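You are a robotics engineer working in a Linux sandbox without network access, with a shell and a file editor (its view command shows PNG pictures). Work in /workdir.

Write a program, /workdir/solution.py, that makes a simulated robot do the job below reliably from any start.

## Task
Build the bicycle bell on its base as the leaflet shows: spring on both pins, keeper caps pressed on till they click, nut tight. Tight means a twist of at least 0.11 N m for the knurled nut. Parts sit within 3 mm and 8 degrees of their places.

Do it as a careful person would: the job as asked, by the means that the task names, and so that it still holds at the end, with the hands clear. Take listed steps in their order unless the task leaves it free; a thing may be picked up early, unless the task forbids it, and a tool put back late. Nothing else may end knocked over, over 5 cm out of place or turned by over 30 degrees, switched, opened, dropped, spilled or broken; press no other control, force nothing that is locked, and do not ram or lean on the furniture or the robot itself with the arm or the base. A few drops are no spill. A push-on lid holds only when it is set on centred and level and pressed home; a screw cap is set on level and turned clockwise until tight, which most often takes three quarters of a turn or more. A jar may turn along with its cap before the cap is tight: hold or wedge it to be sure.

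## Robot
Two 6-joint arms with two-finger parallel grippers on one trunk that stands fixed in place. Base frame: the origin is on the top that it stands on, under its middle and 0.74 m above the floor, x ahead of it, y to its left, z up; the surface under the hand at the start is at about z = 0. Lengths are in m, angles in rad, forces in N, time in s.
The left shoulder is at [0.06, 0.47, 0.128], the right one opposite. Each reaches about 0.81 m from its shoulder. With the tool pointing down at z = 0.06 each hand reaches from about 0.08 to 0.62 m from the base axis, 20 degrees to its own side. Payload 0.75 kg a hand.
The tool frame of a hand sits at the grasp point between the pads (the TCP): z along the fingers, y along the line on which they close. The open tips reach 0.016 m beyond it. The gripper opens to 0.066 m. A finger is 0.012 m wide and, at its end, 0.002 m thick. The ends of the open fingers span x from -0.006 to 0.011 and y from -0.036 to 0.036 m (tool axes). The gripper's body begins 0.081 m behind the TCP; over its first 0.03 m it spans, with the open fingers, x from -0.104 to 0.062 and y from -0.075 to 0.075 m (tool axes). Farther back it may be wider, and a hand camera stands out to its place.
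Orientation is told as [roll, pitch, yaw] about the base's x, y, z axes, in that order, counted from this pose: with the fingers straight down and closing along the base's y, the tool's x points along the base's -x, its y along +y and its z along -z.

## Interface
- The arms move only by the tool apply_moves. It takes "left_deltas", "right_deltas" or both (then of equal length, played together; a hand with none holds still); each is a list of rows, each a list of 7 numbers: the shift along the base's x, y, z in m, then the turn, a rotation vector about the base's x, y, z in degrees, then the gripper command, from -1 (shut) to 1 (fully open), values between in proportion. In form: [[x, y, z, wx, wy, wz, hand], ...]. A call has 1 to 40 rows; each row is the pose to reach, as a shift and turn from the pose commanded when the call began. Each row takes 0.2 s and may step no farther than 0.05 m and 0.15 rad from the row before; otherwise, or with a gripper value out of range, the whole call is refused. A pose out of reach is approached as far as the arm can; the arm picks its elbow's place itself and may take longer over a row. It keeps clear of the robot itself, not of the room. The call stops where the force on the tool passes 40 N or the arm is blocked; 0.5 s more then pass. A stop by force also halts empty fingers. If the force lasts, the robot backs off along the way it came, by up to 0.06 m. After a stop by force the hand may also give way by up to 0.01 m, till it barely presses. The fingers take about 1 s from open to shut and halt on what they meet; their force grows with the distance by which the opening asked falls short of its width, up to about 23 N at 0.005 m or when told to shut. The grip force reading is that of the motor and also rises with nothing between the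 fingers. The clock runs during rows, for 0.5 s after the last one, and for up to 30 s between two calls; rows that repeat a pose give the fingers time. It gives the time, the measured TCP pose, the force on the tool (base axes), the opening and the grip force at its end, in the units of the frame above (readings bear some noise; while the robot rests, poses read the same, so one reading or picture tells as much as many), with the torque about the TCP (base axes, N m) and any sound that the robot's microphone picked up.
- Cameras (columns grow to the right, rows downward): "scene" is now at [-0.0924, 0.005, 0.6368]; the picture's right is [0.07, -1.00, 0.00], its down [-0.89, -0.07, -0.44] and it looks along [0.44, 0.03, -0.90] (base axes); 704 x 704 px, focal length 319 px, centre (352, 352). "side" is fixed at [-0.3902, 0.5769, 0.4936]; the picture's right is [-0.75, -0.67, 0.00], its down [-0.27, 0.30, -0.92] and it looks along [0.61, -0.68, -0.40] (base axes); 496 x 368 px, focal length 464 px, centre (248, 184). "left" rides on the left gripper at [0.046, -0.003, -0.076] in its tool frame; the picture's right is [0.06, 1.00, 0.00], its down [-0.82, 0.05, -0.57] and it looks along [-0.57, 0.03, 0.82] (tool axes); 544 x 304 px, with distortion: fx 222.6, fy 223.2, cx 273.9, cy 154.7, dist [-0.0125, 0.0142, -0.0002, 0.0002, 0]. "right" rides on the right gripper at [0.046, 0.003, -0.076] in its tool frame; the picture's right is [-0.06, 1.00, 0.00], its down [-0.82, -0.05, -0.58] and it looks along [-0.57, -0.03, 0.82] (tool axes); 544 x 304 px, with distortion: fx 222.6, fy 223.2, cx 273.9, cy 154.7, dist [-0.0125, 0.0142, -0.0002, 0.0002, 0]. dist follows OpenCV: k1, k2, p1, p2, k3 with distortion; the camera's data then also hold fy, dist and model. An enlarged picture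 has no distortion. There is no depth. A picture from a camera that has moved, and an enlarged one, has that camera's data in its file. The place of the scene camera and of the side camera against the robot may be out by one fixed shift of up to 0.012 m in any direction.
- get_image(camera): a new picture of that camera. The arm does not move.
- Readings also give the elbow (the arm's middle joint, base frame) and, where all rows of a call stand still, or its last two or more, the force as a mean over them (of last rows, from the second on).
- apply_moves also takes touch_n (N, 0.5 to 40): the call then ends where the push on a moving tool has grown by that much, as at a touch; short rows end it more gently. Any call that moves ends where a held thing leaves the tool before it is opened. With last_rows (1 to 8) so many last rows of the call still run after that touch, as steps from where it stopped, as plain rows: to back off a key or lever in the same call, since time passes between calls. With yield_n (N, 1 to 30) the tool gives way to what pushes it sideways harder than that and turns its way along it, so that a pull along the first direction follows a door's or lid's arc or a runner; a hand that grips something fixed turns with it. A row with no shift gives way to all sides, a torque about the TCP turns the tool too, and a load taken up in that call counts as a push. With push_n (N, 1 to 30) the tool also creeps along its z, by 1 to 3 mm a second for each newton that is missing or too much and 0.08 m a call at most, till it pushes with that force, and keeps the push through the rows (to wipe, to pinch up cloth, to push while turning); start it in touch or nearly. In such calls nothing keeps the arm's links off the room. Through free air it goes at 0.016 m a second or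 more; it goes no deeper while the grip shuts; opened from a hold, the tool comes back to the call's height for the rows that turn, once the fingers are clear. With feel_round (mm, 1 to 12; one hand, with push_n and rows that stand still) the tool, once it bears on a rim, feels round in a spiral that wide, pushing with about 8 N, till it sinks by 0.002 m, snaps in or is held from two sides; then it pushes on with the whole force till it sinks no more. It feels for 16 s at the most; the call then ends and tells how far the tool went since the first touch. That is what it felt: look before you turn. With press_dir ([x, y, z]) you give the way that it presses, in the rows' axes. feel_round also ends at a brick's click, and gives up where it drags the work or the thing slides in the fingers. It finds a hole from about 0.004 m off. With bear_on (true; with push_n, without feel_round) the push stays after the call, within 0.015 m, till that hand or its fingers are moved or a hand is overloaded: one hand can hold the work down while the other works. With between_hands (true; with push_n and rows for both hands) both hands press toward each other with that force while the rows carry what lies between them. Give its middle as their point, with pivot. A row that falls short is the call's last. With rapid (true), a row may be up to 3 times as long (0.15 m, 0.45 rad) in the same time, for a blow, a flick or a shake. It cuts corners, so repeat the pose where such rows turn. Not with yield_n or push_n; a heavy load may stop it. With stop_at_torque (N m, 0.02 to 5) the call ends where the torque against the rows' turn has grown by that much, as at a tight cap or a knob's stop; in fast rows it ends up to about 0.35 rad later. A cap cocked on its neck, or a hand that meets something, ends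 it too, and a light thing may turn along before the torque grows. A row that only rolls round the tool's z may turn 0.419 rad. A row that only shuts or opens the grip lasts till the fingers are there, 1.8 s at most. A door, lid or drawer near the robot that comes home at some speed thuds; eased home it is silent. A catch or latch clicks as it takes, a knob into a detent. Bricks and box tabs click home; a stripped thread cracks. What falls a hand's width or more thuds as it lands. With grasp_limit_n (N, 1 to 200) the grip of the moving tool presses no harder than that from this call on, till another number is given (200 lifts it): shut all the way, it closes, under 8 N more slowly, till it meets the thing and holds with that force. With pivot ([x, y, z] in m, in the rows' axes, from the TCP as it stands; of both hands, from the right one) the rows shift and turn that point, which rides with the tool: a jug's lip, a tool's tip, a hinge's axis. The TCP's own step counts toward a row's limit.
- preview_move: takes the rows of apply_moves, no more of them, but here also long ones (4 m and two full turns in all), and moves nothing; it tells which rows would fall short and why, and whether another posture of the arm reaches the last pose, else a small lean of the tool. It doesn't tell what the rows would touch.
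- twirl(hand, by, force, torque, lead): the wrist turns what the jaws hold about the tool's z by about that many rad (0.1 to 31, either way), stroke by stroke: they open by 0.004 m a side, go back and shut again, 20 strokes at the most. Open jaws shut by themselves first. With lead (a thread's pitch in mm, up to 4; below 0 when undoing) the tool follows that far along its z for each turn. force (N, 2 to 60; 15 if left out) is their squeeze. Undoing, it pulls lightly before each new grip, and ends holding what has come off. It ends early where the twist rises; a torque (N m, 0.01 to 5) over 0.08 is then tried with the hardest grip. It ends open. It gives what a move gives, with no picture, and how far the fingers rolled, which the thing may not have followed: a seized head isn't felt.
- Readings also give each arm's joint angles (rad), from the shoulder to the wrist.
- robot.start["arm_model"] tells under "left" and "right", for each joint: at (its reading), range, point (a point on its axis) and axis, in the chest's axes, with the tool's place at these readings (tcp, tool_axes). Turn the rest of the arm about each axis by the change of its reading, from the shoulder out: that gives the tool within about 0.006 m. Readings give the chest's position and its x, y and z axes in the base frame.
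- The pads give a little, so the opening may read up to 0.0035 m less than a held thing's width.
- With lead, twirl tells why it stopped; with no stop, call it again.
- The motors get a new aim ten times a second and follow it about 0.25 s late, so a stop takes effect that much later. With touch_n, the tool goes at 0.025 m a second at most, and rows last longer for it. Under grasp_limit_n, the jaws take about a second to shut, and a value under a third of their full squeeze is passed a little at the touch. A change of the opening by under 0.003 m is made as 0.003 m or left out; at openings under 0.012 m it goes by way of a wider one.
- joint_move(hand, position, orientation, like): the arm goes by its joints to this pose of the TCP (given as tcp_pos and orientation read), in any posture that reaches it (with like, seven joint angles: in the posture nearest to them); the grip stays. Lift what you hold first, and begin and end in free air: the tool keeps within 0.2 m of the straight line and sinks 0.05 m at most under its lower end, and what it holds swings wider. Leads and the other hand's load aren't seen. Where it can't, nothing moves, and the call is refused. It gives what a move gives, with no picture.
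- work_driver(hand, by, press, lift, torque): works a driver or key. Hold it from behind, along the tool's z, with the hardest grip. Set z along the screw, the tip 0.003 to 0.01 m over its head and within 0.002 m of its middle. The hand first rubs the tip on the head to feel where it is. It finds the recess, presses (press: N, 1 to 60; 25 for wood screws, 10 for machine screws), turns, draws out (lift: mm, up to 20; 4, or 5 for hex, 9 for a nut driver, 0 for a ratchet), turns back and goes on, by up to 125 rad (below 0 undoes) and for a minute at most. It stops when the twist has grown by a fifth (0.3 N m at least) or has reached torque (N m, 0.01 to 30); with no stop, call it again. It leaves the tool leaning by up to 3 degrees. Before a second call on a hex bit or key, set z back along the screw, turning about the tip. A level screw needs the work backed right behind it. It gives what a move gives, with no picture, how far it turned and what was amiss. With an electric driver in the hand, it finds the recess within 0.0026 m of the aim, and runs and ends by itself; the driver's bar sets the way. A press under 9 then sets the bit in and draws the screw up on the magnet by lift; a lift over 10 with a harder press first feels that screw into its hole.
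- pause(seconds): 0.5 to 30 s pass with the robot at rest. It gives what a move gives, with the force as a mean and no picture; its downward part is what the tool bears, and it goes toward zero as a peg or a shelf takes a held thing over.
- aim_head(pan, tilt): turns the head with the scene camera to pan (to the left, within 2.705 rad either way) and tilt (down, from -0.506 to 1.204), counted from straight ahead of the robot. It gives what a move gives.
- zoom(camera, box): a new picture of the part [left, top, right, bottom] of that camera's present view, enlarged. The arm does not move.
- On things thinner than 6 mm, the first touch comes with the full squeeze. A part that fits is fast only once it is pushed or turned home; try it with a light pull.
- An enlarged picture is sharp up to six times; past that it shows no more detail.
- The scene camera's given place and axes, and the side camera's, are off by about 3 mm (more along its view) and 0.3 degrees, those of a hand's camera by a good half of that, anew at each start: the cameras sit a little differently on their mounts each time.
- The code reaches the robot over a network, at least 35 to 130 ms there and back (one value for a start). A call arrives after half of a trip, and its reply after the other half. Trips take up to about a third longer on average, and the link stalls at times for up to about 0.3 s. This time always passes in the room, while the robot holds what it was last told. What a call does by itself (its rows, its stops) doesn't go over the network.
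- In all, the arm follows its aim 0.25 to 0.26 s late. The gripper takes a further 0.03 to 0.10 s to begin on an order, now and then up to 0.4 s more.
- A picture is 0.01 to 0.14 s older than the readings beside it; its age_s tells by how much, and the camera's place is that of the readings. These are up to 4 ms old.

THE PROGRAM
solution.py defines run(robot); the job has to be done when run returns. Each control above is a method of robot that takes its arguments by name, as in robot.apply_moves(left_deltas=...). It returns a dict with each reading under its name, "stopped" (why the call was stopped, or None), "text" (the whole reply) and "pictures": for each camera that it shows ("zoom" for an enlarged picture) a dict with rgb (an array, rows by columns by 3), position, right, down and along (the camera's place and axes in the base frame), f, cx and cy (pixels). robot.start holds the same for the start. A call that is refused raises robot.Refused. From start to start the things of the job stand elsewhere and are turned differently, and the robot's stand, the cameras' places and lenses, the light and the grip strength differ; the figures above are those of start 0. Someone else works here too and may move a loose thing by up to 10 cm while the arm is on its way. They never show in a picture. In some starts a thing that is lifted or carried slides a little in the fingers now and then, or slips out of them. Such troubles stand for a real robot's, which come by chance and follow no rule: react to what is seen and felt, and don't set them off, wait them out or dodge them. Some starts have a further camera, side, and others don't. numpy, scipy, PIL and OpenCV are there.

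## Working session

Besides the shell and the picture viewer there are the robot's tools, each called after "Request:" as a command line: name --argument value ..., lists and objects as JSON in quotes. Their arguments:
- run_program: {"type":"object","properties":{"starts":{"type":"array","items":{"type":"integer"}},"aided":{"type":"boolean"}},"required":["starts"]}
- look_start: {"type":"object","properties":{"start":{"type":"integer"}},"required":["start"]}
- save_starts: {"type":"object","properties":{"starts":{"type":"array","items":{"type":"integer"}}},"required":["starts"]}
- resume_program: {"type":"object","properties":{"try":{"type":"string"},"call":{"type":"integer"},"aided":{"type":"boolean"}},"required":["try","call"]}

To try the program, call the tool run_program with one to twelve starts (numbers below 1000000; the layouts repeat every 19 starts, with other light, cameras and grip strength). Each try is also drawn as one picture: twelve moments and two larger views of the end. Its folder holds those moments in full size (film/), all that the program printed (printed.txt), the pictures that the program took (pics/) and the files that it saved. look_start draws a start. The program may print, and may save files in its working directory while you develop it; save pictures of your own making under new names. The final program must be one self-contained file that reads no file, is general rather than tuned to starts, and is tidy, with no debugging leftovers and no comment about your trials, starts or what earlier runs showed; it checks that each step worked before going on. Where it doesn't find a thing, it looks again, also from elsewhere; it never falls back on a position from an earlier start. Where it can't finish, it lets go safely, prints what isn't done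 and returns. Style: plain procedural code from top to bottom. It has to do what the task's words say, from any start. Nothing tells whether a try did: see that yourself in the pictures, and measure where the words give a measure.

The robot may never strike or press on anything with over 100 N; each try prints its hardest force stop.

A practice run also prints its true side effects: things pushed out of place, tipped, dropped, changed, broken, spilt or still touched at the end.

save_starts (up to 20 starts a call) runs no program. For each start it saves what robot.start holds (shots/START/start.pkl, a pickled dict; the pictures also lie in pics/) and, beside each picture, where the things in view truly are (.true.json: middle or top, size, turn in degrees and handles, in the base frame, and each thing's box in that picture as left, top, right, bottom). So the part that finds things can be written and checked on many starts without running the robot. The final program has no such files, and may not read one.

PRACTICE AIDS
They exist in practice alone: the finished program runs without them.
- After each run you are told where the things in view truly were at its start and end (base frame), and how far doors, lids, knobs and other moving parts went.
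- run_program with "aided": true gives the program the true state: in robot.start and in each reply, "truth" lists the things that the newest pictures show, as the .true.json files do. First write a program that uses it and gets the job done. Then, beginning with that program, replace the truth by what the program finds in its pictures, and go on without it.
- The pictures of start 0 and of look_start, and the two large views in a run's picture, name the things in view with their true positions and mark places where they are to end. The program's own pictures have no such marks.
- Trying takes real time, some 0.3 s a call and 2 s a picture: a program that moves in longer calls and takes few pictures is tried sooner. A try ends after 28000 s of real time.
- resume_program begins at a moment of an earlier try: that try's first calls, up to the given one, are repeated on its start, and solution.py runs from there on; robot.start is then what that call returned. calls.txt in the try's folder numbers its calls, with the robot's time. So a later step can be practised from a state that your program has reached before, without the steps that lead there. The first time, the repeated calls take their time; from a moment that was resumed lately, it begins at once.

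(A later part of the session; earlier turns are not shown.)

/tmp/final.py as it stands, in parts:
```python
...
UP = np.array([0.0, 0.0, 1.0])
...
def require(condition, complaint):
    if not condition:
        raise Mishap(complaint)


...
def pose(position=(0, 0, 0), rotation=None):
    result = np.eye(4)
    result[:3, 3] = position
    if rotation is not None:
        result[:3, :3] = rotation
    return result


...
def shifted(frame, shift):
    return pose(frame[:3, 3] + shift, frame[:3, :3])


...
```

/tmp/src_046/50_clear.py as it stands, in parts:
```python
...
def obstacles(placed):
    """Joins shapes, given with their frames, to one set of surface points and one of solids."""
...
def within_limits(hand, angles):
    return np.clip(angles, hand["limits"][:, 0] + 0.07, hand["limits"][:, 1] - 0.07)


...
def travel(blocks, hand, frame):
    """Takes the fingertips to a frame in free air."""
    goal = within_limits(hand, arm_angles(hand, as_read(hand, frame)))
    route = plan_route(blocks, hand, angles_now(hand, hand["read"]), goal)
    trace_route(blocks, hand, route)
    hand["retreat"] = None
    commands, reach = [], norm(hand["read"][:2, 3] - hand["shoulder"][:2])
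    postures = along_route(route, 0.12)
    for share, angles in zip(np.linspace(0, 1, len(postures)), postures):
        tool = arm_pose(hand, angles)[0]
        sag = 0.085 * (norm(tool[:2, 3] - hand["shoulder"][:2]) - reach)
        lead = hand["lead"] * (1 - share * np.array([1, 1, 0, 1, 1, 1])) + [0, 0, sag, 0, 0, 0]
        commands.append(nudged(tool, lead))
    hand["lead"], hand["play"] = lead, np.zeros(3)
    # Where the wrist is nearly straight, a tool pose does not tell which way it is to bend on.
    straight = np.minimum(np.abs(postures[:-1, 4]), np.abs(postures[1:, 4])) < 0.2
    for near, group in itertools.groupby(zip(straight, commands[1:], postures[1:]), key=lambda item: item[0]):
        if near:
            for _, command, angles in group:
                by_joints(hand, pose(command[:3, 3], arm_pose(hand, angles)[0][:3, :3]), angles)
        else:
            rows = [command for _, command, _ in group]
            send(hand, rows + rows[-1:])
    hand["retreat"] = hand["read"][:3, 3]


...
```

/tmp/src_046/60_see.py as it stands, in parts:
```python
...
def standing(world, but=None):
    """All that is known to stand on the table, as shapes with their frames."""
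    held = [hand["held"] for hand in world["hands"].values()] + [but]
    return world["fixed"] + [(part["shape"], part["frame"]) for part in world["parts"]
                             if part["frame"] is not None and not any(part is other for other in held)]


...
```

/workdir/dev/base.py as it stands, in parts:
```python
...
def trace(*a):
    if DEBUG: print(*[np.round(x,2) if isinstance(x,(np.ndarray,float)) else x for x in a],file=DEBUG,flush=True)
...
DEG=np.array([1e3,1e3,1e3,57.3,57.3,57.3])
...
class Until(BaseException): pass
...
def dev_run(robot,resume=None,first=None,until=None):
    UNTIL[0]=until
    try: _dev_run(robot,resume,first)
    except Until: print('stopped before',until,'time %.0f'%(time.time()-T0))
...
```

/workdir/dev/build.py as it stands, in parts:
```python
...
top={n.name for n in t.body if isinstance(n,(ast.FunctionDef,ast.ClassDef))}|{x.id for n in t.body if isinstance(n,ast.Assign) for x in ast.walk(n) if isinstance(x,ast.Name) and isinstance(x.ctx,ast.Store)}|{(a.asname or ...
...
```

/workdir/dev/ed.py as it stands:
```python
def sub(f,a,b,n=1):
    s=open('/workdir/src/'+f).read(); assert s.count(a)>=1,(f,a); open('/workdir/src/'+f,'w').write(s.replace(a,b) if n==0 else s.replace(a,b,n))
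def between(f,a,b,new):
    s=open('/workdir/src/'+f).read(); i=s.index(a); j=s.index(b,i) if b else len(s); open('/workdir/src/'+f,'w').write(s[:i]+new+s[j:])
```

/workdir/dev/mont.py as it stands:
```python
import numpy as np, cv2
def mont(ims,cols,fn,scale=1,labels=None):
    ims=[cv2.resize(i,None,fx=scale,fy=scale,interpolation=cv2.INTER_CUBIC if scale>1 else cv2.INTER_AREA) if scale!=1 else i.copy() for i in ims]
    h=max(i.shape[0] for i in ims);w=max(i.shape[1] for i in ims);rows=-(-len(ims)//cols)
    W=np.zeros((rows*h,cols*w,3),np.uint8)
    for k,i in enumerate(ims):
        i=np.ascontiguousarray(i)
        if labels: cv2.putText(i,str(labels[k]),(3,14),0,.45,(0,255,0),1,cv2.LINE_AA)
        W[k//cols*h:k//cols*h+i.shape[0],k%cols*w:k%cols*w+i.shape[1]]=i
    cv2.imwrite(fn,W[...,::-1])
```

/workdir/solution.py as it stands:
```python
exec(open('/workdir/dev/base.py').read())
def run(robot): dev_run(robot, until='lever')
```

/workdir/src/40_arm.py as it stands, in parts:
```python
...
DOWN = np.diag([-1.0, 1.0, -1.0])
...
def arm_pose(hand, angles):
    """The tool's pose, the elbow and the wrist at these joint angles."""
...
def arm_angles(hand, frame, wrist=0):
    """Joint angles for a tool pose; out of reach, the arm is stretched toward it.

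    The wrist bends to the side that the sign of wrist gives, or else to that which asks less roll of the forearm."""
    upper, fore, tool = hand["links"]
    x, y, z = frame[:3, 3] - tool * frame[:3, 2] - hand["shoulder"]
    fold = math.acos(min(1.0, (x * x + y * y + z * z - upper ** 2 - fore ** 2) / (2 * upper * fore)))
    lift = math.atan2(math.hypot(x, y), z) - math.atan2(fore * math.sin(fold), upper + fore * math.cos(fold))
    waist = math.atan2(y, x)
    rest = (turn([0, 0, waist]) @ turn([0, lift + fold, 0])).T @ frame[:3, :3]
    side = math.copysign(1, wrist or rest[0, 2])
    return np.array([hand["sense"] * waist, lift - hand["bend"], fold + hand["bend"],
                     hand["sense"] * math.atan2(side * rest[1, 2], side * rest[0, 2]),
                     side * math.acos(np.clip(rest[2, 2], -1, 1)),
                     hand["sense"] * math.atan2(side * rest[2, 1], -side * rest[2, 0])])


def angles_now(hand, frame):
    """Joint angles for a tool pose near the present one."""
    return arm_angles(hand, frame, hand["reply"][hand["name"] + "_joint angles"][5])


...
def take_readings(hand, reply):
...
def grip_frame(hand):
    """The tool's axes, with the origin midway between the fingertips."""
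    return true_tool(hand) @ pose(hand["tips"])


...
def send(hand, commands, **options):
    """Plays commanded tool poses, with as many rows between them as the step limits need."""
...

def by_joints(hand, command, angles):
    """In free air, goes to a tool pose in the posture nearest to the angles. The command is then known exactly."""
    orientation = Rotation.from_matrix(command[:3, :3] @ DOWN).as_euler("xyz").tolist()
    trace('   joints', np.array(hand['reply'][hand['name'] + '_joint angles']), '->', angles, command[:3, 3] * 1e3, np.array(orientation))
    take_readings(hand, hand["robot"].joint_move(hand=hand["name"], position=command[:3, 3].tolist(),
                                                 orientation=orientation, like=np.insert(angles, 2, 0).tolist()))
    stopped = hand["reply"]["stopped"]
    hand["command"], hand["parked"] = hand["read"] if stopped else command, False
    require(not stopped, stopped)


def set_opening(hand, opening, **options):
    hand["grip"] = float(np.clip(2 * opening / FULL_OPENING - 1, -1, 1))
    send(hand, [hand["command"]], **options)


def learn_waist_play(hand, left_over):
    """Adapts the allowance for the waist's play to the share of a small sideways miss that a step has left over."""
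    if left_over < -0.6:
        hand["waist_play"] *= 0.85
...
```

Request:
run_program --starts '[122]'

```text
start 122: the program ran to its end; ended at 361 s after 258 calls; force stops 0; side effects: none; picture: runs/047_start122/film.png
truly, at the start (base frame, m): thumb lever middle [0.206, -0.214, 0.032], turned 86.0 degrees; return spring middle [0.205, -0.117, 0.025], turned 86.0 degrees; step gear middle [0.293, -0.227, 0.027], turned 86.0 degrees; bell rotor middle [0.312, -0.09, 0.027], turned 136.0 degrees; striker ring middle [0.239, 0.114, 0.025], turned 75.0 degrees; striker ring middle [0.253, 0.167, 0.025], turned 75.0 degrees; bell dome middle [0.343, 0.182, 0.018], turned -159.0 degrees; keeper cap middle [0.266, 0.215, 0.024], turned 75.0 degrees; keeper cap middle [0.278, 0.259, 0.024], turned 75.0 degrees; knurled nut middle [0.066, -0.037, 0.007], turned -174.0 degrees; gear board middle [0.247, -0.169, 0.016], turned 86.0 degrees; dome board middle [0.204, 0.196, 0.013], turned 75.0 degrees
truly, at the end (base frame, m): thumb lever middle [0.206, -0.214, 0.032], turned 86.0 degrees; return spring middle [0.205, -0.117, 0.025], turned 86.0 degrees; step gear middle [0.293, -0.227, 0.027], turned 86.0 degrees; bell rotor middle [0.312, -0.09, 0.027], turned 136.0 degrees; striker ring middle [0.239, 0.114, 0.025], turned 75.0 degrees; striker ring middle [0.253, 0.167, 0.025], turned 75.0 degrees; bell dome middle [0.343, 0.182, 0.018], turned -159.0 degrees; keeper cap middle [0.266, 0.215, 0.024], turned 75.0 degrees; keeper cap middle [0.278, 0.259, 0.024], turned 75.0 degrees; knurled nut middle [0.324, -0.008, 0.007], turned 76.0 degrees; gear board middle [0.247, -0.169, 0.016], turned 86.0 degrees; dome board middle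 [0.204, 0.196, 0.013], turned 75.0 degrees
Trouble with the nut: it lay too near the mast
Trouble with the nut: it found no way there; nothing moved
Trouble with the nut: it found no way there; nothing moved
Trouble with the nut: it found no way there; nothing moved
Trouble with the nut: it found no way there; nothing moved
Trouble with the nut: it found no way there; nothing moved
Trouble with the nut: it found no way there; nothing moved
Trouble with the nut: it found no way there; nothing moved
Trouble with the lever: it found no way there; nothing moved
Trouble with the lever: it found no way there; nothing moved
Trouble with the lever: it found no way there; nothing moved
Trouble with the lever: it found no way there; nothing moved
Trouble with the lever: it found no way there; nothing moved
Trouble with the lever: it found no way there; nothing moved
Trouble with the lever: it found no way there; nothing moved
Trouble with the lever: it found no way there; nothing moved
Trouble with the lever: it found no way there; nothing moved
Trouble with the lever: it found no way there; nothing moved
Trouble with the lever: it found no way there; nothing moved
Trouble with the lever: it found no way there; nothing moved
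stopped before lever time 369
```

```bash
cd /workdir; cp dev/final_046.py solution.py; grep -n "MISHAP\|== \|####\|REPLY\|travel\|joints\|put down" runs/047_start122/dbg.txt | cut -c1-220 | sed -n 1,130p
```

```text
1:  travel left 4 [191. 107. 107.] [194. 107.]
2:  travel right 4 [180. 107. 107.] [184. 107.]
24:  travel left 4 [99. 50. 34.] [99. 34.]
31:  travel left 4 [ 42.  61. 105.] [ 42. 105.]
32:  travel right 4 [100.  53.  33.] [100.  33.]
39:#### checkpoint 35 way t=57
40:  travel right 5 [38. 58. 32. 17.] [38. 17.]
45:== relay nut right -54.0
46:  travel right 4 [13. 35. 26.] [14. 30.]
47:   joints [ 1.56 -0.28  0.    2.47  0.38  0.22 -0.16] -> [ 1.56 -0.32  2.51  0.34  0.15 -0.2 ] [  55.33 -118.97  112.17] [ 0.19 -0.79  1.36]
48:   joints [ 1.56 -0.28  0.    2.52  0.44  0.13 -0.3 ] -> [ 1.55 -0.34  2.56  0.36  0.08 -0.29] [  59.9  -124.52  110.47] [ 0.1  -0.84  1.45]
49:   joints [ 1.56 -0.29  0.    2.57  0.54  0.06 -0.48] -> [ 1.55 -0.36  2.6   0.38  0.02 -0.38] [  64.74 -130.29  108.91] [ 0.01 -0.89  1.55]
50:   joints [ 1.56 -0.31  0.    2.61  0.45 -0.01 -0.44] -> [ 1.55 -0.38  2.64  0.4  -0.04 -0.47] [  69.7  -136.16  107.47] [-0.1  -0.91  1.66]
51:   joints [ 1.56 -0.33  0.    2.65  0.23 -0.07 -0.29] -> [ 1.55 -0.33  2.65  0.34 -0.1  -0.41] [  73.08 -132.32   99.34] [-0.13 -0.92  1.67]
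52:   joints [ 1.55 -0.31  0.    2.66  0.24 -0.12 -0.31] -> [ 1.55 -0.28  2.65  0.27 -0.15 -0.35] [  74.65 -127.49   90.92] [-0.14 -0.91  1.68]
53:   joints [ 1.55 -0.26  0.    2.66  0.22 -0.18 -0.3 ] -> [ 1.55 -0.24  2.65  0.21 -0.19 -0.29] [  74.95 -123.45   83.44] [-0.14 -0.91  1.68]
54:   joints [ 1.55 -0.22  0.    2.66  0.17 -0.22 -0.25] -> [ 1.55 -0.2   2.65  0.16 -0.22 -0.23] [  74.41 -120.22   76.99] [-0.14 -0.92  1.68]
75:  REPLY None right hand out of reach, approached as far as the arm can: row 2 (row 2: the arm would meet the robot's body; short by 0.003 m and 0.0 rad)
107:MISHAP nut it lay too near the mast
108:#### checkpoint 97 way t=117
109:  travel right 5 [10. 36. 31.  2.] [10.  2.]
110:   joints [ 1.7  -0.26  0.    2.66  0.2  -0.22 -0.18] -> [ 1.68 -0.25  2.6   0.11 -0.14 -0.09] [  22.89 -112.17  117.18] [ 0.01 -0.94  1.65]
111:   joints [ 1.69 -0.26  0.    2.59  0.21 -0.09 -0.19] -> [ 1.68 -0.25  2.53  0.1  -0.04 -0.07] [  20.95 -104.84  124.65] [ 0.03 -0.9   1.63]
112:   joints [ 1.68 -0.26  0.    2.52  0.19  0.01 -0.16] -> [ 1.67 -0.25  2.47  0.08  0.07 -0.05] [ 19.75 -98.31 133.31] [ 0.04 -0.85  1.62]
113:   joints [ 1.68 -0.26  0.    2.46  0.03  0.12  0.01] -> [ 1.67 -0.25  2.4   0.06  0.18 -0.02] [ 19.4  -92.83 143.09] [ 0.05 -0.81  1.61]
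114:   joints [ 1.67 -0.26  0.    2.39  0.03  0.23  0.01] -> [ 1.67 -0.25  2.34  0.05  0.29  0.  ] [ 19.97 -88.59 153.85] [ 0.06 -0.76  1.6 ]
119:== relay nut right -54.0
120:  travel right 4 [14. 38. 30.] [14. 30.]
121:   joints [ 1.58 -0.28  0.    2.39  0.24  0.32 -0.25] -> [ 1.57 -0.31  2.49  0.36  0.15 -0.4 ] [  48.95 -114.32  134.01] [ 0.01 -0.82  1.63]
122:   joints [ 1.58 -0.31  0.    2.47  0.25  0.21 -0.29] -> [ 1.56 -0.35  2.57  0.43  0.05 -0.49] [  58.74 -123.02  132.2 ] [-0.05 -0.88  1.66]
123:   joints [ 1.56 -0.35  0.    2.54  0.24  0.11 -0.3 ] -> [ 1.56 -0.36  2.63  0.45 -0.05 -0.53] [  68.64 -130.63  127.77] [-0.12 -0.92  1.68]
124:   joints [ 1.55 -0.37  0.    2.61  0.51  0.   -0.59] -> [ 1.56 -0.32  2.64  0.36 -0.11 -0.43] [  71.93 -130.04  115.89] [-0.14 -0.91  1.68]
125:   joints [ 1.55 -0.36  0.    2.62  0.58 -0.06 -0.66] -> [ 1.56 -0.28  2.66  0.27 -0.16 -0.35] [  73.05 -129.73  105.72] [-0.14 -0.91  1.68]
126:   joints [ 1.56 -0.32  0.    2.64  0.42 -0.1  -0.48] -> [ 1.56 -0.25  2.67  0.2  -0.21 -0.27] [  72.55 -129.73   97.14] [-0.14 -0.92  1.68]
163:  put down [318.87   0.41   1.36] 10.0
164:  travel right 6 [26. 35. 58. 38. 27.] [28. 27.]
165:   joints [ 1.58 -0.45  0.    2.38 -2.98 -0.3   2.98] -> [ 1.56 -0.39  2.3  -2.85 -0.17  2.89] [ 52.51 -70.28 248.16] [ 0.11 -1.08  1.49]
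166:   joints [ 1.57 -0.41  0.    2.28 -2.9  -0.22  2.94] -> [ 1.55 -0.33  2.21 -2.73 -0.06  2.81] [ 63.3  -37.73 283.89] [ 0.23 -1.2   1.33]
167:   joints [ 1.56 -0.35  0.    2.19 -2.97 -0.12  3.06] -> [ 1.54 -0.26  2.12 -2.62  0.05  2.74] [ 79.44  -9.47 317.24] [ 0.43 -1.3   1.07]
168:MISHAP nut it found no way there; nothing moved
169:  put down [318.87   0.41   1.36] 10.0
170:  travel right 4 [64. 38. 27.] [64. 27.]
171:   joints [ 1.56 -0.34  0.    2.18 -2.95 -0.11  3.04] -> [ 1.56 -0.35  2.18 -2.94 -0.12  3.01] [ 61.92 -40.32 302.12] [ 0.2  -1.18  1.36]
172:   joints [ 1.55 -0.34  0.    2.13 -2.98 -0.2   3.05] -> [ 1.56 -0.35  2.16 -2.95 -0.14  3.  ] [ 61.49 -40.2  308.23] [ 0.14 -1.19  1.43]
173:   joints [ 1.55 -0.34  0.    2.11 -2.99 -0.22  3.04] -> [ 1.56 -0.36  2.14 -2.98 -0.17  2.99] [ 61.06 -40.29 318.07] [ 0.04 -1.19  1.54]
174:   joints [ 1.55 -0.35  0.    2.09 -3.02 -0.25  3.02] -> [ 1.55 -0.34  2.11 -2.95 -0.15  2.96] [ 62.62 -32.01 326.81] [ 0.07 -1.22  1.5 ]
175:   joints [ 1.55 -0.35  0.    2.06 -3.   -0.24  3.02] -> [ 1.55 -0.31  2.08 -2.89 -0.1   2.93] [ 65.94 -20.04 336.32] [ 0.17 -1.26  1.4 ]
176:   joints [ 1.55 -0.32  0.    2.02 -3.01 -0.21  3.06] -> [ 1.54 -0.27  2.05 -2.82 -0.05  2.9 ] [ 71.29  -6.51 346.96] [ 0.3  -1.3   1.25]
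177:   joints [ 1.54 -0.29  0.    1.99 -2.99 -0.16  3.07] -> [ 1.53 -0.23  2.01 -2.74  0.01  2.86] [ 79.19   8.07 358.16] [ 0.5  -1.34  1.02]
178:MISHAP nut it found no way there; nothing moved
179:  put down [318.87   0.41   1.36] 10.0
180:  travel right 4 [87. 38. 27.] [87. 27.]
181:   joints [ 1.54 -0.28  0.    1.99 -2.99 -0.16  3.07] -> [ 1.54 -0.29  1.98 -2.97 -0.16  3.04] [ 70.51  -8.12 372.97] [ 0.25 -1.28  1.3 ]
182:   joints [ 1.53 -0.28  0.    1.9  -3.   -0.27  3.07] -> [ 1.54 -0.29  1.96 -2.97 -0.18  3.02] [ 70.    -8.   379.42] [ 0.17 -1.28  1.39]
183:   joints [ 1.53 -0.28  0.    1.87 -3.02 -0.29  3.07] -> [ 1.54 -0.29  1.93 -2.98 -0.22  2.99] [ 69.26  -8.1  389.78] [ 0.04 -1.29  1.53]
184:   joints [ 1.53 -0.28  0.    1.83 -3.03 -0.33  3.04] -> [ 1.53 -0.27  1.91 -2.94 -0.19  2.96] [ 70.72  -0.11 396.65] [ 0.1  -1.32  1.47]
185:   joints [ 1.53 -0.27  0.    1.81 -3.04 -0.31  3.06] -> [ 1.53 -0.24  1.89 -2.88 -0.14  2.93] [ 73.78  10.45 404.06] [ 0.24 -1.35  1.32]
186:   joints [ 1.53 -0.24  0.    1.79 -3.   -0.27  3.04] -> [ 1.52 -0.21  1.86 -2.82 -0.09  2.9 ] [ 78.83  22.34 412.26] [ 0.46 -1.39  1.08]
187:   joints [ 1.52 -0.21  0.    1.76 -2.97 -0.22  3.05] -> [ 1.51 -0.17  1.83 -2.74 -0.03  2.86] [ 86.38  35.11 420.69] [ 0.79 -1.41  0.73]
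188:MISHAP nut it found no way there; nothing moved
189:  put down [318.87   0.41   1.36] 10.0
190:  travel right 4 [89. 38. 27.] [89. 27.]
191:   joints [ 1.51 -0.2   0.    1.59 -2.99 -0.37  3.  ] -> [ 1.51 -0.2   1.71 -2.89 -0.19  2.93] [ 80.9   25.91 466.58] [ 0.36 -1.44  1.2 ]
192:   joints [ 1.51 -0.18  0.    1.58 -3.   -0.33  3.05] -> [ 1.5  -0.17  1.69 -2.82 -0.13  2.9 ] [ 85.34  36.88 472.7 ] [ 0.78 -1.46  0.77]
193:   joints [ 1.5  -0.15  0.    1.56 -2.96 -0.28  3.05] -> [ 1.5  -0.13  1.67 -2.75 -0.07  2.86] [ 92.25  48.64 478.79] [ 1.31 -1.45  0.22]
194:   joints [ 1.49 -0.12  0.    1.53 -2.93 -0.22  3.04] -> [ 1.49 -0.09  1.64 -2.66  0.    2.81] [102.09  60.74 484.21] [ 1.69 -1.42 -0.2 ]
195:MISHAP nut it found no way there; nothing moved
196:  put down [318.87   0.41   1.36] 10.0
197:  travel right 4 [104.  38.  27.] [104.  27.]
198:   joints [ 1.48 -0.12  0.    1.43 -2.95 -0.36  3.03] -> [ 1.49 -0.16  1.58 -2.86 -0.18  2.96] [ 93.84  37.24 515.18] [ 1.32 -1.48  0.21]
199:   joints [ 1.48 -0.12  0.    1.42 -2.96 -0.34  3.05] -> [ 1.48 -0.13  1.57 -2.81 -0.13  2.93] [ 97.92  46.09 518.87] [ 1.68 -1.45 -0.16]
200:   joints [ 1.48 -0.1   0.    1.4  -2.93 -0.28  3.05] -> [ 1.48 -0.1   1.55 -2.74 -0.07  2.89] [104.17  55.94 522.47] [ 1.92 -1.41 -0.41]
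201:MISHAP nut it found no way there; nothing moved
202:  put down [318.87   0.41   1.36] 10.0
203:  travel right 4 [123.  38.  27.] [123.  27.]
204:   joints [ 1.46 -0.03  0.    1.16 -2.94 -0.41  3.03] -> [ 1.46 -0.05  1.36 -2.78 -0.18  2.89] [105.16  59.73 573.93] [ 2.32 -1.43 -0.79]
205:   joints [ 1.46  0.    0.    1.15 -2.92 -0.35  3.04] -> [ 1.46 -0.02  1.35 -2.7  -0.11  2.85] [112.28  70.52 575.35] [ 2.35 -1.37 -0.84]
206:MISHAP nut it found no way there; nothing moved
207:  put down [318.87   0.41   1.36] 10.0
208:  travel right 4 [144.  38.  27.] [144.  27.]
209:   joints [ 1.44  0.17  0.    0.8  -2.91 -0.46  3.05] -> [ 1.44  0.08  1.12 -2.67 -0.16  2.84] [118.55  85.49 623.34] [ 2.56 -1.3  -1.03]
210:MISHAP nut it found no way there; nothing moved
211:  put down [318.87   0.41   1.36] 10.0
212:  travel right 4 [164.  38.  27.] [164.  27.]
213:  REPLY None right hand out of reach, approached as far as the arm can: row 1 (row 1: joint 6 at its end (1 is at the shoulder); short by 0.03 m and 0.017 rad)
214:   joints [ 1.44  0.21  0.    0.7  -2.92 -0.51  3.06] -> [ 1.42  0.25  0.84 -2.57 -0.17  2.8 ] [129.48 109.16 662.76] [ 2.66 -1.18 -1.11]
215:MISHAP lever it found no way there; nothing moved
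216:  put down [318.87   0.41   1.36] 10.0
217:  travel right 4 [168.  38.  27.] [168.  27.]
218:   joints [ 1.41  0.29  0.    0.72 -2.6  -0.25  2.82] -> [ 1.41  0.31  0.76 -2.5  -0.13  2.75] [137.13 120.57 665.49] [ 2.66 -1.13 -1.11]
219:MISHAP lever it found no way there; nothing moved
220:  put down [318.87   0.41   1.36] 10.0
221:  travel right 4 [178.  38.  27.] [178.  27.]
222:   joints [ 1.4   0.28  0.    0.75 -2.56 -0.25  2.8 ] -> [ 1.4   0.27  0.76 -2.55 -0.19  2.81] [135.5  101.59 678.54] [ 2.68 -1.13 -1.12]
223:MISHAP lever it found no way there; nothing moved
224:  put down [318.87   0.41   1.36] 10.0
225:  travel right 4 [182.  38.  27.] [182.  27.]
226:   joints [ 1.39  0.25  0.    0.83 -2.45 -0.22  2.7 ] -> [ 1.39  0.26  0.79 -2.5  -0.19  2.78] [142.45 102.76 667.2 ] [ 2.62 -1.14 -1.07]
227:MISHAP lever it found no way there; nothing moved
228:  put down [318.87   0.41   1.36] 10.0
229:  travel right 4 [184.  38.  27.] [184.  27.]
230:   joints [ 1.37  0.22  0.    0.92 -2.28 -0.18  2.55] -> [ 1.38  0.23  0.87 -2.4  -0.15  2.7 ] [151.63 103.33 650.32] [ 2.55 -1.13 -1.02]
231:MISHAP lever it found no way there; nothing moved
232:  put down [318.87   0.41   1.36] 10.0
233:  travel right 4 [186.  38.  27.] [186.  27.]
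234:   joints [ 1.37  0.22  0.    0.92 -2.28 -0.18  2.55] -> [ 1.37  0.21  0.93 -2.29 -0.18  2.56] [147.38 105.91 629.11] [ 2.55 -1.2  -1.  ]
235:   joints [ 1.37  0.32  0.    0.66 -2.7  -0.33  2.99] -> [ 1.37  0.19  0.93 -2.31 -0.19  2.58] [147.05 100.13 632.92] [ 2.55 -1.2  -1.  ]
236:   joints [ 1.37  0.32  0.    0.65 -2.71 -0.34  3.  ] -> [ 1.37  0.17  0.95 -2.35 -0.2   2.62] [147.27  92.31 637.91] [ 2.54 -1.19 -1.  ]
237:   joints [ 1.37  0.31  0.    0.67 -2.71 -0.35  3.  ] -> [ 1.37  0.19  0.95 -2.3  -0.14  2.6 ] [156.22  99.31 633.55] [ 2.5  -1.15 -0.98]
238:   joints [ 1.37  0.31  0.    0.69 -2.75 -0.29  3.05] -> [ 1.37  0.22  0.96 -2.24 -0.07  2.56] [168.27 107.35 626.75] [ 2.45 -1.11 -0.97]
239:MISHAP lever it found no way there; nothing moved
240:  put down [318.87   0.41   1.36] 10.0
241:  travel right 4 [185.  38.  27.] [185.  27.]
242:  REPLY None right hand out of reach, approached as far as the arm can: row 1 (row 1: joint 6 at its end (1 is at the shoulder); short by 0.016 m and 0.035 rad)
243:   joints [ 1.36  0.31  0.    0.66 -2.77 -0.31  3.08] -> [ 1.36  0.32  0.75 -2.57 -0.14  2.87] [170.55 116.62 646.24] [ 2.57 -1.1  -1.07]
244:MISHAP lever it found no way there; nothing moved
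245:  put down [318.87   0.41   1.36] 10.0
246:  travel right 4 [186.  38.  27.] [186.  27.]
247:   joints [ 1.36  0.31  0.    0.68 -2.66 -0.25  2.9 ] -> [ 1.36  0.31  0.72 -2.61 -0.17  2.89] [166.95 110.41 651.82] [ 2.63 -1.12 -1.13]
248:MISHAP lever it found no way there; nothing moved
249:  put down [318.87   0.41   1.36] 10.0
250:  travel right 4 [186.  38.  27.] [186.  27.]
251:   joints [ 1.35  0.29  0.    0.74 -2.56 -0.22  2.83] -> [ 1.35  0.28  0.73 -2.58 -0.19  2.87] [166.64 100.78 654.53] [ 2.62 -1.11 -1.11]
252:   joints [ 1.35  0.37  0.    0.54 -2.75 -0.3   3.05] -> [ 1.35  0.3   0.75 -2.51 -0.12  2.83] [174.07 108.09 648.99] [ 2.59 -1.07 -1.1 ]
253:MISHAP lever it found no way there; nothing moved
254:  put down [318.87   0.41   1.36] 10.0
255:  travel right 4 [176.  38.  27.] [176.  27.]
256:  REPLY None right hand out of reach, approached as far as the arm can: row 1 (row 1: joint 6 at its end (1 is at the shoulder); short by 0.007 m and 0.017 rad)
257:   joints [ 1.34  0.39  0.    0.49 -2.74 -0.33  3.04] -> [ 1.34  0.32  0.65 -2.61 -0.17  2.89] [173.31  96.14 668.15] [ 2.71 -1.07 -1.22]
258:   joints [ 1.34  0.4   0.    0.48 -2.76 -0.28  3.05] -> [ 1.34  0.34  0.67 -2.53 -0.09  2.84] [182.11 105.12 660.34] [ 2.66 -1.02 -1.19]
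```

```bash
cd /workdir; grep -n "arm_angles(" src/*.py | cut -c1-200; grep -n "def plan_place" -A32 src/70_plan.py; sed -n 195,225p src/80_act.py; sed -n 590,621p src/80_act.py; grep -n "####" runs/047_start122/dbg.txt | head
```

```text
src/40_arm.py:42:def arm_angles(hand, frame, wrist=0):
src/40_arm.py:61:    return arm_angles(hand, frame, hand["reply"][hand["name"] + "_joint angles"][5])
src/40_arm.py:190:    swing = arm_angles(hand, shifted(hand["read"], MM * UP))[1] - arm_angles(hand, hand["read"])[1]
src/40_arm.py:264:    start, place, angles = hand["command"], grip_frame(hand)[:3, 3], arm_angles(hand, hand["read"])
src/40_arm.py:270:        command = shifted(arm_pose(hand, arm_angles(hand, start) + load * yields)[0], aside)
src/50_clear.py:70:    while arm_angles(hand, frame)[2] < 0.6 and norm(frame[:2, 3] - hand["shoulder"][:2]) > 0.1:
src/50_clear.py:72:    return within_limits(hand, arm_angles(hand, frame, angles[4]))
src/50_clear.py:155:    goal = within_limits(hand, arm_angles(hand, as_read(hand, frame)))
src/70_plan.py:59:    angles = arm_angles(hand, as_read(hand, frame))
src/70_plan.py:60:    top = arm_angles(hand, as_read(hand, shifted(frame, height * UP)), angles[4])
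src/70_plan.py:74:    return cost if arm_clearance(blocks, hand, arm_angles(hand, as_read(hand, frame))) > 0 else math.inf
src/70_plan.py:328:        room = travel_room(blocks, hand, arm_angles(hand, as_read(hand, frame)))
src/80_act.py:598:        if hand["sense"] * arm_angles(hand, hand["read"])[5] > 2.88:
src/80_act.py:611:        roll(hand, -STROKE / 2 - hand["sense"] * arm_angles(hand, hand["command"])[5])
221:def plan_place(blocks, spots, hand, part, grip, span, last_resort=False):
222-    """The cost and the frame of setting down a part held by this grip: upright, or from upside down on its side.
223-
224-    As a last resort, the hand stands upright and the part leans as it must."""
225-    yaw, tilt = math.degrees(math.atan2(-grip[0, 1], grip[1, 1])), math.degrees(math.atan2(grip[2, 0], -grip[2, 2]))
226-    opening = wide_opening(span)
227-    tips = carry(grip, np.concatenate([finger_corners(opening, side, 0) for side in (-1, 1)]) * MM)
228-    flip, options = 90 * (abs(tilt) > 110), []
229-    rests = ([0] if part["kind"] == "rotor" and not flip else [0, 10, 20, 30]) + [abs(tilt) - flip] * last_resort
230-    for (spot_cost, spot), heading, rest in itertools.product(spots, range(0, 360, 20), rests):
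231-        turned = spun(z=heading) @ spun(y=-math.copysign(rest + flip, tilt)) @ spun(z=-yaw)
232-        lowest = carry(turned, np.r_[part["corners"], tips] - part["middle"])[:, 2].min()
233-        place = pose(spot - lowest * UP) @ turned @ pose(-part["middle"])
234-        options.append((spot_cost + (rest / 12) ** 2 + reach_cost(hand, place @ grip, HOVER), place))
235-    return cheapest(options, lambda place: (room_cost(blocks, hand, place @ grip, opening, UP, HOVER), place))
236-
237-
238-def plan_relay(world, part):
239-    """The best way of taking a part to set it down where it can be taken better."""
240-    around, others = obstacles(standing(world)), obstacles(standing(world, part))
241-    spots = free_spots(world, others, part)
242-    tilts = (116, -116, 128, -128, 140, -140) if lean_of(part["frame"]) > 135 else range(-72, 73, 6)
243-
244-    def finish_cost(choice):
245-        hand, grip = choice
246-        pick_cost, plan = plan_pick(world, around, hand, part, grip)
247-        return pick_cost + (plan_place(others, spots, hand, part, grip, part["width"])[0] if plan else 0), plan
248-
249-    options = [(0.3 * cost, (hand, grip)) for hand in world["hands"].values() for cost, grip in grips_for(part, tilts)]
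250-    return cheapest(options, finish_cost)
251-
252-
253-def plan_pinch(world, spring):
def follow_coil(world, hand, spring, reach):
    """Does the same for the spring by its ribs alone."""
    view = close_up(world, hand, spring, reach)
    ribs, coil = find_coil(world, view, spring["frame"][:3, 3], reach + 2 * MM)
    trace_view('coil', view, [(spring["shape"], coil)] if ribs else [])
    trace('  coil', ribs, ribs and (coil - spring["frame"])[:3, 3] * 1e3)
    if ribs > 0.3:
        hand["offset"] = hand["offset"] + (spring["frame"] - coil)[:3, 3]
    return ribs > 0.3


# ---------------------------------------------------------------- taking and placing

def bring(world, hand, frame):
    """Parks the other hand, and takes this one to a frame in free air."""
    for other in world["hands"].values():
        if other is not hand:
            park(obstacles(standing(world)), other)
    travel(obstacles(standing(world)), hand, frame)


def look_from(world, hands, point, distance, side=None):
    """Brings one of the hands to where it sees a point. Gives that hand and its whole picture, or None."""
    lookout = plan_lookout(world, hands, point, distance, side)
    if lookout is None:
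        return None
    hand, frame = lookout
    trust_bell(hand)
    set_opening(hand, FULL_OPENING)
    bring(world, hand, frame)
    view = zoom_on(world, hand["name"])

def tighten(hand):
    """Turns on in small steps till the twist is well over what is asked. Tells whether it came to that."""
    for _ in range(30):
        roll(hand, 0.045 if twist(hand) > 0.03 else 0.08)
        trace('   twist', twist(hand))
        if twist(hand) > TIGHT:
            return True
        if hand["sense"] * arm_angles(hand, hand["read"])[5] > 2.88:
            break
    return False


def screw_on(world, nut):
    """Turns the nut down stroke by stroke, and tight."""
    hand, frame = plan_screwing(world, nut)
    trust_bell(hand)
    set_opening(hand, 0.03)
    bring(world, hand, frame)
    by_joints(hand, hand["command"], angles_now(hand, hand["command"]))
    for _ in range(14):
        roll(hand, -STROKE / 2 - hand["sense"] * arm_angles(hand, hand["command"])[5])
        straddle(world, hand, nut)
        set_opening(hand, 0.0)
        tight = grips(hand, nut["width"]) and not roll(hand, STROKE, stop_at_torque=0.08) and tighten(hand)
        set_opening(hand, 0.03)
        if tight or not sight_built(world, hand, nut, 0, True):
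            break
    rise(hand, HOVER)
    check_seated(world, hand, nut)
    nut["fast"] = tight and nut["frame"][2, 3] < seat_of(world, nut)[2, 3] + 2.5 * MM
    require(nut["fast"], "it did not come tight")
39:#### checkpoint 35 way t=57
108:#### checkpoint 97 way t=117
303:#### checkpoint 258 lever t=369
```

```bash
cd /workdir; sed -n 50,100p src/70_plan.py; sed -n 140,166p runs/047_start122/dbg.txt | cut -c1-200
```

```text
            for tilt in tilts if tilt >= part["least_tilt"] for yaw in part["yaws"] for shallow in part["shallows"]]


def alike_turns(part):
    return [spun(z=yaw) for yaw in np.arange(0, 359, part["period"] or (15 if part["pegged"] else 7.5))]


def reach_cost(hand, frame, height):
    """The strain of working at a frame that is approached from so far above."""
    angles = arm_angles(hand, as_read(hand, frame))
    top = arm_angles(hand, as_read(hand, shifted(frame, height * UP)), angles[4])
    if top[2] < 0.5 or abs(top[4]) < 0.25 or abs(top[3] - angles[3]) > 0.7 or (top != within_limits(hand, top)).any():
        return math.inf
    return strain(hand, angles)


def room_cost(blocks, hand, frame, opening, back, distance, flare=0.0):
    """The cost of the tightest place on the way to a frame. With flare, more room is wanted farther back."""
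    cost = 0.0
    for step in np.linspace(3 * MM, distance, max(3, int(distance / 0.013) if flare else 0)):
        tips, body = clearance(blocks, shifted(frame, step * back), opening)
        if tips < 1.6 * MM or body < 6 * MM:
            return math.inf
        cost = max(cost, 400 * max(0, 4 * MM + flare * step - tips) + 50 * max(0, 0.03 - body))
    return cost if arm_clearance(blocks, hand, arm_angles(hand, as_read(hand, frame))) > 0 else math.inf


def mast_cost(frame, opening):
    """The cost of fingers near the mast's foot, which the arm shuns by readings that may be a centimetre off."""
    corners = np.concatenate([finger_corners(opening, side, back) for side in (-1, 1) for back in (0, 15, 30, 45)])
    corners = carry(frame, corners * MM)
    return 700 * max(0, MAST_FOOT + 0.015 - np.linalg.norm(corners[corners[:, 2] < 0.045, :2], axis=1).min(initial=1))


def shows(world, hand, frame, spot):
    """Whether a spot on the table shows in the hand's camera when the fingertips are at this frame."""
    lens = world["lenses"][hand["name"]]
    eye = frame @ pose(-hand["tips"]) @ lens["mount"]
    return in_picture(dict(lens, frame=eye), spot, 20) and (
        spot[2] > DISH_HEIGHT or not hidden(world["stand"], world["bell"], eye[:3, 3], spot[None], 4 * MM)[0])


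def approach(world, blocks, hand, frame, opening, slanted):
    """The cost and the way of coming to a frame on the table: from above, or else along the fingers."""
    if clearance(blocks, frame, opening)[0] > 0.1 * MM:
        ways = [(0.0, UP, HOVER), (0.5, -frame[:3, 2], 2 * HOVER)]
        for extra, back, distance in ways[:2 if slanted else 1]:
            # The hand arrives some millimetres off its aim, so it starts from where there is room for that.
            while distance < 0.11 and min(clearance(blocks, shifted(frame, (distance + 0.02) * back), opening)) < 0.012:
                distance += 0.015
            spot = frame[:3, 3] + 6 * MM * UP
   sink 7.1 [10.88  0.9  -7.41] [ 0.22  0.08 -0.11] F6
   sink 4.6 [ 5.99  0.73 -5.3 ] [ 0.22 -0.03  0.03] F7
   sink 3.0 [ 4.4 -0.2 -2.6] [ 0.23 -0.03  0.03] F6
   sink 3.0 [ 2.11 -0.96 -0.5 ] [ 0.22  0.01 -0.15] F5
   sink 2.0 [-0.5  -0.19  0.39] [ 0.22  0.08 -0.23] F6
  [v26 nut]
  part nut 0.56 [-1.49  0.02 -0.84 -0.26  0.2   0.2 ]
   sink 4.2 [ 5.74  0.79 -4.51] [-0.03  0.1   0.26] F7
   sink 2.6 [ 4.24  0.57 -3.41] [-0.03  0.1   0.26] F6
   sink 2.0 [ 2.74  0.65 -2.51] [-0.03  0.1   0.26] F6
   sink 2.0 [ 0.94  0.32 -1.01] [-0.03  0.1   0.26] F6
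   sink 1.4 [-0.25  0.09 -0.01] [-0.04  0.17  0.12] F6
  shut 15.2 -0.2 [0.2  1.67 0.51]
  [v27 nut]
  part nut 0.65 [0.22 1.18 0.18 0.36 0.2  0.15]
   rise [ 0.2  -4.46 -0.32] [-0.69 -0.02  0.01] [-0.7, 4.6, -6.4]
   rise [ 0.02 -6.1   2.85] [-0.86 -0.02 -0.1 ] [0.2, 4.3, -6.6]
   rise [-0.3  -9.47  7.27] [-0.75 -0.02  0.01] [0.9, 5.5, -5.8]
   rise [ -0.3  -16.65  13.29] [-0.63 -0.05  0.08] [0.1, 6.4, -6.4]
   rise [ -0.1  -30.75  23.39] [-0.63 -0.05  0.08] [-1.1, 6.5, -5.9]
   rise [  0.5  -55.49  43.73] [-0.4  -0.01  0.01] [-0.2, 7.1, -5.0]
  [v28 nut]
  part nut 0.58 [ 0.24  0.05  0.08 -0.27 -0.35  0.26]
  put down [318.87   0.41   1.36] 10.0
  travel right 6 [26. 35. 58. 38. 27.] [28. 27.]
   joints [ 1.58 -0.45  0.    2.38 -2.98 -0.3   2.98] -> [ 1.56 -0.39  2.3  -2.85 -0.17  2.89] [ 52.51 -70.28 248.16] [ 0.11 -1.08  1.49]
   joints [ 1.57 -0.41  0.    2.28 -2.9  -0.22  2.94] -> [ 1.55 -0.33  2.21 -2.73 -0.06  2.81] [ 63.3  -37.73 283.89] [ 0.23 -1.2   1.33]
```

```bash
cd /workdir; python - <<'E'
exec(open('dev/ed.py').read())
sub('40_arm.py','def arm_angles(hand, frame, wrist=0):','def arm_angles(hand, frame, forearm=0.0):')
sub('40_arm.py','''    The wrist bends to the side that the sign of wrist gives, or else to that which asks less roll of the forearm."""''',
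'''    Of the wrist's two ways to bend, it takes the one that keeps the forearm's roll nearer to the given angle."""''')
sub('40_arm.py','side = math.copysign(1, wrist or rest[0, 2])','side = math.copysign(1, rest[:2, 2] @ [math.cos(forearm), hand["sense"] * math.sin(forearm)])')
sub('40_arm.py','''hand["reply"][hand["name"] + "_joint angles"][5])''','''hand["reply"][hand["name"] + "_joint angles"][4])''')
sub('50_clear.py','arm_angles(hand, frame, angles[4])','arm_angles(hand, frame, angles[3])')
sub('70_plan.py','''shifted(frame, height * UP)), angles[4])
    if top[2] < 0.5 or abs(top[4]) < 0.25 or abs(top[3] - angles[3]) > 0.7 or (top != within_limits(hand, top)).any():
''','''shifted(frame, height * UP)), angles[3])
    flips = top[4] * np.sign(angles[4]) < 0.25 or abs(top[3] - angles[3]) > 0.7
    if top[2] < 0.5 or flips or (top != within_limits(hand, top)).any():
''')
between('50_clear.py','    # Where the wrist is nearly straight','    hand["retreat"] = hand["read"][:3, 3]','''    # Where the wrist is nearly straight, a tool pose does not tell which way it is to bend on, so the arm
    # goes by its joints there. A posture that it refuses is left out, and it goes by its joints to the next.
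    straight, refused = np.minimum(np.abs(postures[:-1, 4]), np.abs(postures[1:, 4])) < 0.2, False
    for near, group in itertools.groupby(zip(straight, commands[1:], postures[1:]), key=lambda item: item[0]):
        steps = list(group)
        while steps and (near or refused):
            _, command, angles = steps.pop(0)
            refused = not by_joints(hand, pose(command[:3, 3], arm_pose(hand, angles)[0][:3, :3]), angles)
        if steps:
            send(hand, [command for _, command, _ in steps + steps[-1:]])
    require(not refused, "the arm found no way there")
''')
between('40_arm.py','def by_joints','def set_opening','''def by_joints(hand, command, angles):
    """In free air, goes to a tool pose in the posture nearest to the angles. Tells whether the arm found a way.

    The command is then known exactly."""
    orientation = Rotation.from_matrix(command[:3, :3] @ DOWN).as_euler("xyz").tolist()
    trace('   joints', np.array(hand['reply'][hand['name'] + '_joint angles']), '->', angles, command[:3, 3] * 1e3, np.array(orientation))
    try:
        reply = hand["robot"].joint_move(hand=hand["name"], position=command[:3, 3].tolist(),
                                         orientation=orientation, like=np.insert(angles, 2, 0).tolist())
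    except hand["robot"].Refused:
        trace('   REFUSED')
        return False
    take_readings(hand, reply)
    hand["command"], hand["parked"] = hand["read"] if reply["stopped"] else command, False
    require(not reply["stopped"], reply["stopped"])
    return True


''')
sub('80_act.py','''    by_joints(hand, hand["command"], angles_now(hand, hand["command"]))
''','''    require(by_joints(hand, hand["command"], angles_now(hand, hand["command"])), "the arm found no way there")
''')
E
python dev/build.py /tmp/final.py
cat > solution.py <<'E'
exec(open('/workdir/dev/base.py').read())
def run(robot): dev_run(robot, resume=('047_start122', 97), until='lever')
E
sed -n 95,99p runs/047_start122/calls.txt
```

```text
unused top: set()
shadow in add_prism {'corner'}
shadow in outlines {'low', 'high'}
shadow in zoom_on {'low', 'high'}
shadow in lying_poses {'lean'}
shadow in plan_press {'lean'}
shadow in plan_shove {'lean'}
lines 2801 long 0
95 119.2 s apply_moves
96 120.2 s apply_moves
97 121.2 s apply_moves
98 122.9 s apply_moves
99 127.1 s apply_moves
```

Request:
resume_program --try "047_start122" --call 97

```text
start 122: the program ran to its end; ended at 234 s after 82 calls; force stops 0; side effects: none; picture: runs/048_start122/film.png
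truly, at the start (base frame, m): thumb lever middle [0.206, -0.214, 0.032], turned 86.0 degrees; return spring middle [0.205, -0.117, 0.025], turned 86.0 degrees; step gear middle [0.293, -0.227, 0.027], turned 86.0 degrees; bell rotor middle [0.312, -0.09, 0.027], turned 136.0 degrees; striker ring middle [0.239, 0.114, 0.025], turned 75.0 degrees; striker ring middle [0.253, 0.167, 0.025], turned 75.0 degrees; bell dome middle [0.343, 0.182, 0.018], turned -159.0 degrees; keeper cap middle [0.266, 0.215, 0.024], turned 75.0 degrees; keeper cap middle [0.278, 0.259, 0.024], turned 75.0 degrees; knurled nut middle [0.066, -0.037, 0.007], turned -174.0 degrees; gear board middle [0.247, -0.169, 0.016], turned 86.0 degrees; dome board middle [0.204, 0.196, 0.013], turned 75.0 degrees
truly, at the end (base frame, m): thumb lever middle [0.206, -0.214, 0.032], turned 86.0 degrees; return spring middle [0.205, -0.117, 0.025], turned 86.0 degrees; step gear middle [0.293, -0.227, 0.027], turned 86.0 degrees; bell rotor middle [0.312, -0.09, 0.027], turned 136.0 degrees; striker ring middle [0.239, 0.114, 0.025], turned 75.0 degrees; striker ring middle [0.253, 0.167, 0.025], turned 75.0 degrees; bell dome middle [0.343, 0.182, 0.018], turned -159.0 degrees; keeper cap middle [0.266, 0.215, 0.024], turned 75.0 degrees; keeper cap middle [0.278, 0.259, 0.024], turned 75.0 degrees; knurled nut middle [0.325, -0.008, 0.007], turned 77.0 degrees; gear board middle [0.247, -0.169, 0.016], turned 86.0 degrees; dome board middle [0.204, 0.196, 0.013], turned 75.0 degrees
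stopped before lever time 153
```

```bash
cd /workdir; grep -n "MISHAP\|== \|####\|REPLY\|travel\|joints\|put down\|REFUSED" runs/048_start122/dbg.txt | cut -c1-200; grep -c joint_move runs/047_start122/calls.txt; sed -n 140,175p runs/047_start122/calls.txt
```

```text
1:#### checkpoint 97 way t=60
2:  travel right 4 [10. 33.  2.] [10.  2.]
3:   joints [ 1.72 -0.22  0.    2.64 -0.44 -0.2   0.44] -> [ 1.75 -0.24  2.61 -0.54 -0.15  0.55] [ -17.87 -126.38  105.04] [ 0.1  -0.9   1.72]
4:   joints [ 1.75 -0.25  0.    2.61 -0.74 -0.11  0.75] -> [ 1.79 -0.28  2.59 -0.62 -0.07  0.65] [ -24.92 -127.37  116.36] [ 0.08 -0.89  1.74]
5:   joints [ 1.79 -0.28  0.    2.58 -1.1  -0.04  1.14] -> [ 1.83 -0.32  2.56 -0.7   0.02  0.75] [ -30.12 -128.03  130.05] [ 0.06 -0.89  1.74]
6:   joints [ 1.85 -0.32  0.    2.55 -0.46  0.07  0.52] -> [ 1.88 -0.36  2.53 -0.78  0.11  0.86] [ -33.43 -128.26  146.49] [ 0.03 -0.9   1.75]
7:   joints [ 1.88 -0.36  0.    2.52 -0.52  0.15  0.6 ] -> [ 1.93 -0.4   2.5  -0.86  0.2   0.97] [ -34.95 -128.13  166.01] [-0.   -0.92  1.74]
12:== relay nut right -54.0
13:  travel right 4 [14. 37. 30.] [14. 30.]
14:   joints [ 1.58 -0.28  0.    2.39  0.24  0.32 -0.26] -> [ 1.57 -0.31  2.49  0.36  0.16 -0.39] [  49.27 -114.22  134.15] [ 0.01 -0.81  1.63]
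15:   joints [ 1.57 -0.31  0.    2.47  0.29  0.22 -0.33] -> [ 1.56 -0.35  2.56  0.42  0.05 -0.48] [  58.77 -122.81  132.37] [-0.05 -0.88  1.65]
16:   joints [ 1.57 -0.35  0.    2.54  0.21  0.11 -0.26] -> [ 1.56 -0.37  2.62  0.45 -0.04 -0.52] [  68.65 -130.66  128.3 ] [-0.12 -0.92  1.68]
17:   joints [ 1.55 -0.38  0.    2.6  -0.33  0.03  0.25] -> [ 1.56 -0.32  2.64  0.35 -0.1  -0.43] [  72.   -130.04  116.32] [-0.13 -0.91  1.68]
18:   joints [ 1.54 -0.36  0.    2.62  0.06 -0.04 -0.16] -> [ 1.56 -0.28  2.66  0.27 -0.16 -0.34] [  73.15 -129.73  106.06] [-0.14 -0.91  1.68]
19:   joints [ 1.55 -0.32  0.    2.64  0.4  -0.1  -0.48] -> [ 1.56 -0.25  2.67  0.2  -0.2  -0.27] [  72.68 -129.73   97.42] [-0.14 -0.92  1.68]
59:  put down [318.87   0.41   1.36] 10.0
60:  travel right 6 [26. 34. 37. 37. 26.] [28. 26.]
61:   joints [ 1.58 -0.18  0.    2.64 -0.13 -0.22  0.07] -> [ 1.58 -0.21  2.59 -0.1  -0.16  0.05] [  52.82 -108.21  103.12] [-0.05 -0.92  1.66]
62:   joints [ 1.58 -0.21  0.    2.59 -0.12 -0.13  0.07] -> [ 1.58 -0.25  2.56 -0.07 -0.09  0.02] [  54.81 -106.    117.15] [-0.06 -0.92  1.66]
63:   joints [ 1.58 -0.25  0.    2.56 -0.07 -0.06  0.02] -> [ 1.58 -0.29  2.53 -0.03 -0.02 -0.02] [  55.97 -104.74  133.15] [-0.06 -0.92  1.66]
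64:   joints [ 1.58 -0.29  0.    2.53 -0.06  0.02  0.02] -> [ 1.58 -0.34  2.5   0.02  0.06 -0.06] [  55.92 -104.84  151.03] [-0.06 -0.92  1.65]
65:   joints [ 1.58 -0.33  0.    2.49 -0.04  0.1   0.  ] -> [ 1.58 -0.39  2.46  0.06  0.15 -0.1 ] [  54.34 -106.66  170.65] [-0.05 -0.92  1.65]
66:   joints [ 1.58 -0.38  0.    2.46  0.03  0.19 -0.07] -> [ 1.58 -0.44  2.42  0.11  0.25 -0.15] [  50.96 -110.6   191.88] [-0.03 -0.92  1.65]
90:#### checkpoint 179 lever t=153
57
140 182.6 s apply_moves
141 183.6 s apply_moves
142 184.6 s apply_moves
143 185.5 s apply_moves
144 186.5 s apply_moves
145 187.5 s apply_moves
146 187.6 s zoom
147 200.5 s apply_moves
148 201.4 s joint_move
149 202.3 s joint_move
150 203.5 s apply_moves
151 207.5 s joint_move
152 208.3 s joint_move
153 209.1 s joint_move
154 209.9 s joint_move
155 210.8 s joint_move
156 211.6 s joint_move
157 212.9 s apply_moves
158 216.8 s joint_move
159 217.6 s joint_move
160 218.4 s joint_move
161 219.2 s joint_move
162 220.1 s joint_move
163 220.9 s joint_move
164 222.1 s apply_moves
165 226.5 s apply_moves
166 227.4 s joint_move
167 228.2 s joint_move
168 229.1 s joint_move
169 230.3 s apply_moves
170 234.6 s apply_moves
171 235.4 s joint_move
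172 236.2 s joint_move
173 237.5 s apply_moves
174 242.4 s apply_moves
175 243.2 s joint_move
```

```bash
cd /workdir; cat > solution.py <<'E'
exec(open('/workdir/dev/base.py').read())
def first(w):
    h=w['hands']['right']; take_readings(h,w['robot'].start); h['command']=h['read'].copy(); h['grip']=-1.0; h['parked']=False; h['lead']=np.zeros(6)
    trace('start',np.array(h['reply']['right_joint angles']))
    goal=pose([.3,-.02,.12],DOWN)
    for i in range(3):
        try:
            travel(obstacles(standing(w)),h,goal); break
        except Mishap as m: trace('MISHAP',m)
    trace('end',np.array(h['reply']['right_joint angles']),gap(grip_frame(h),goal)*DEG)
    raise Until()
def run(robot): dev_run(robot, resume=('047_start122', 258), first=first, until='lever')
E
```

```text
(no output)
```

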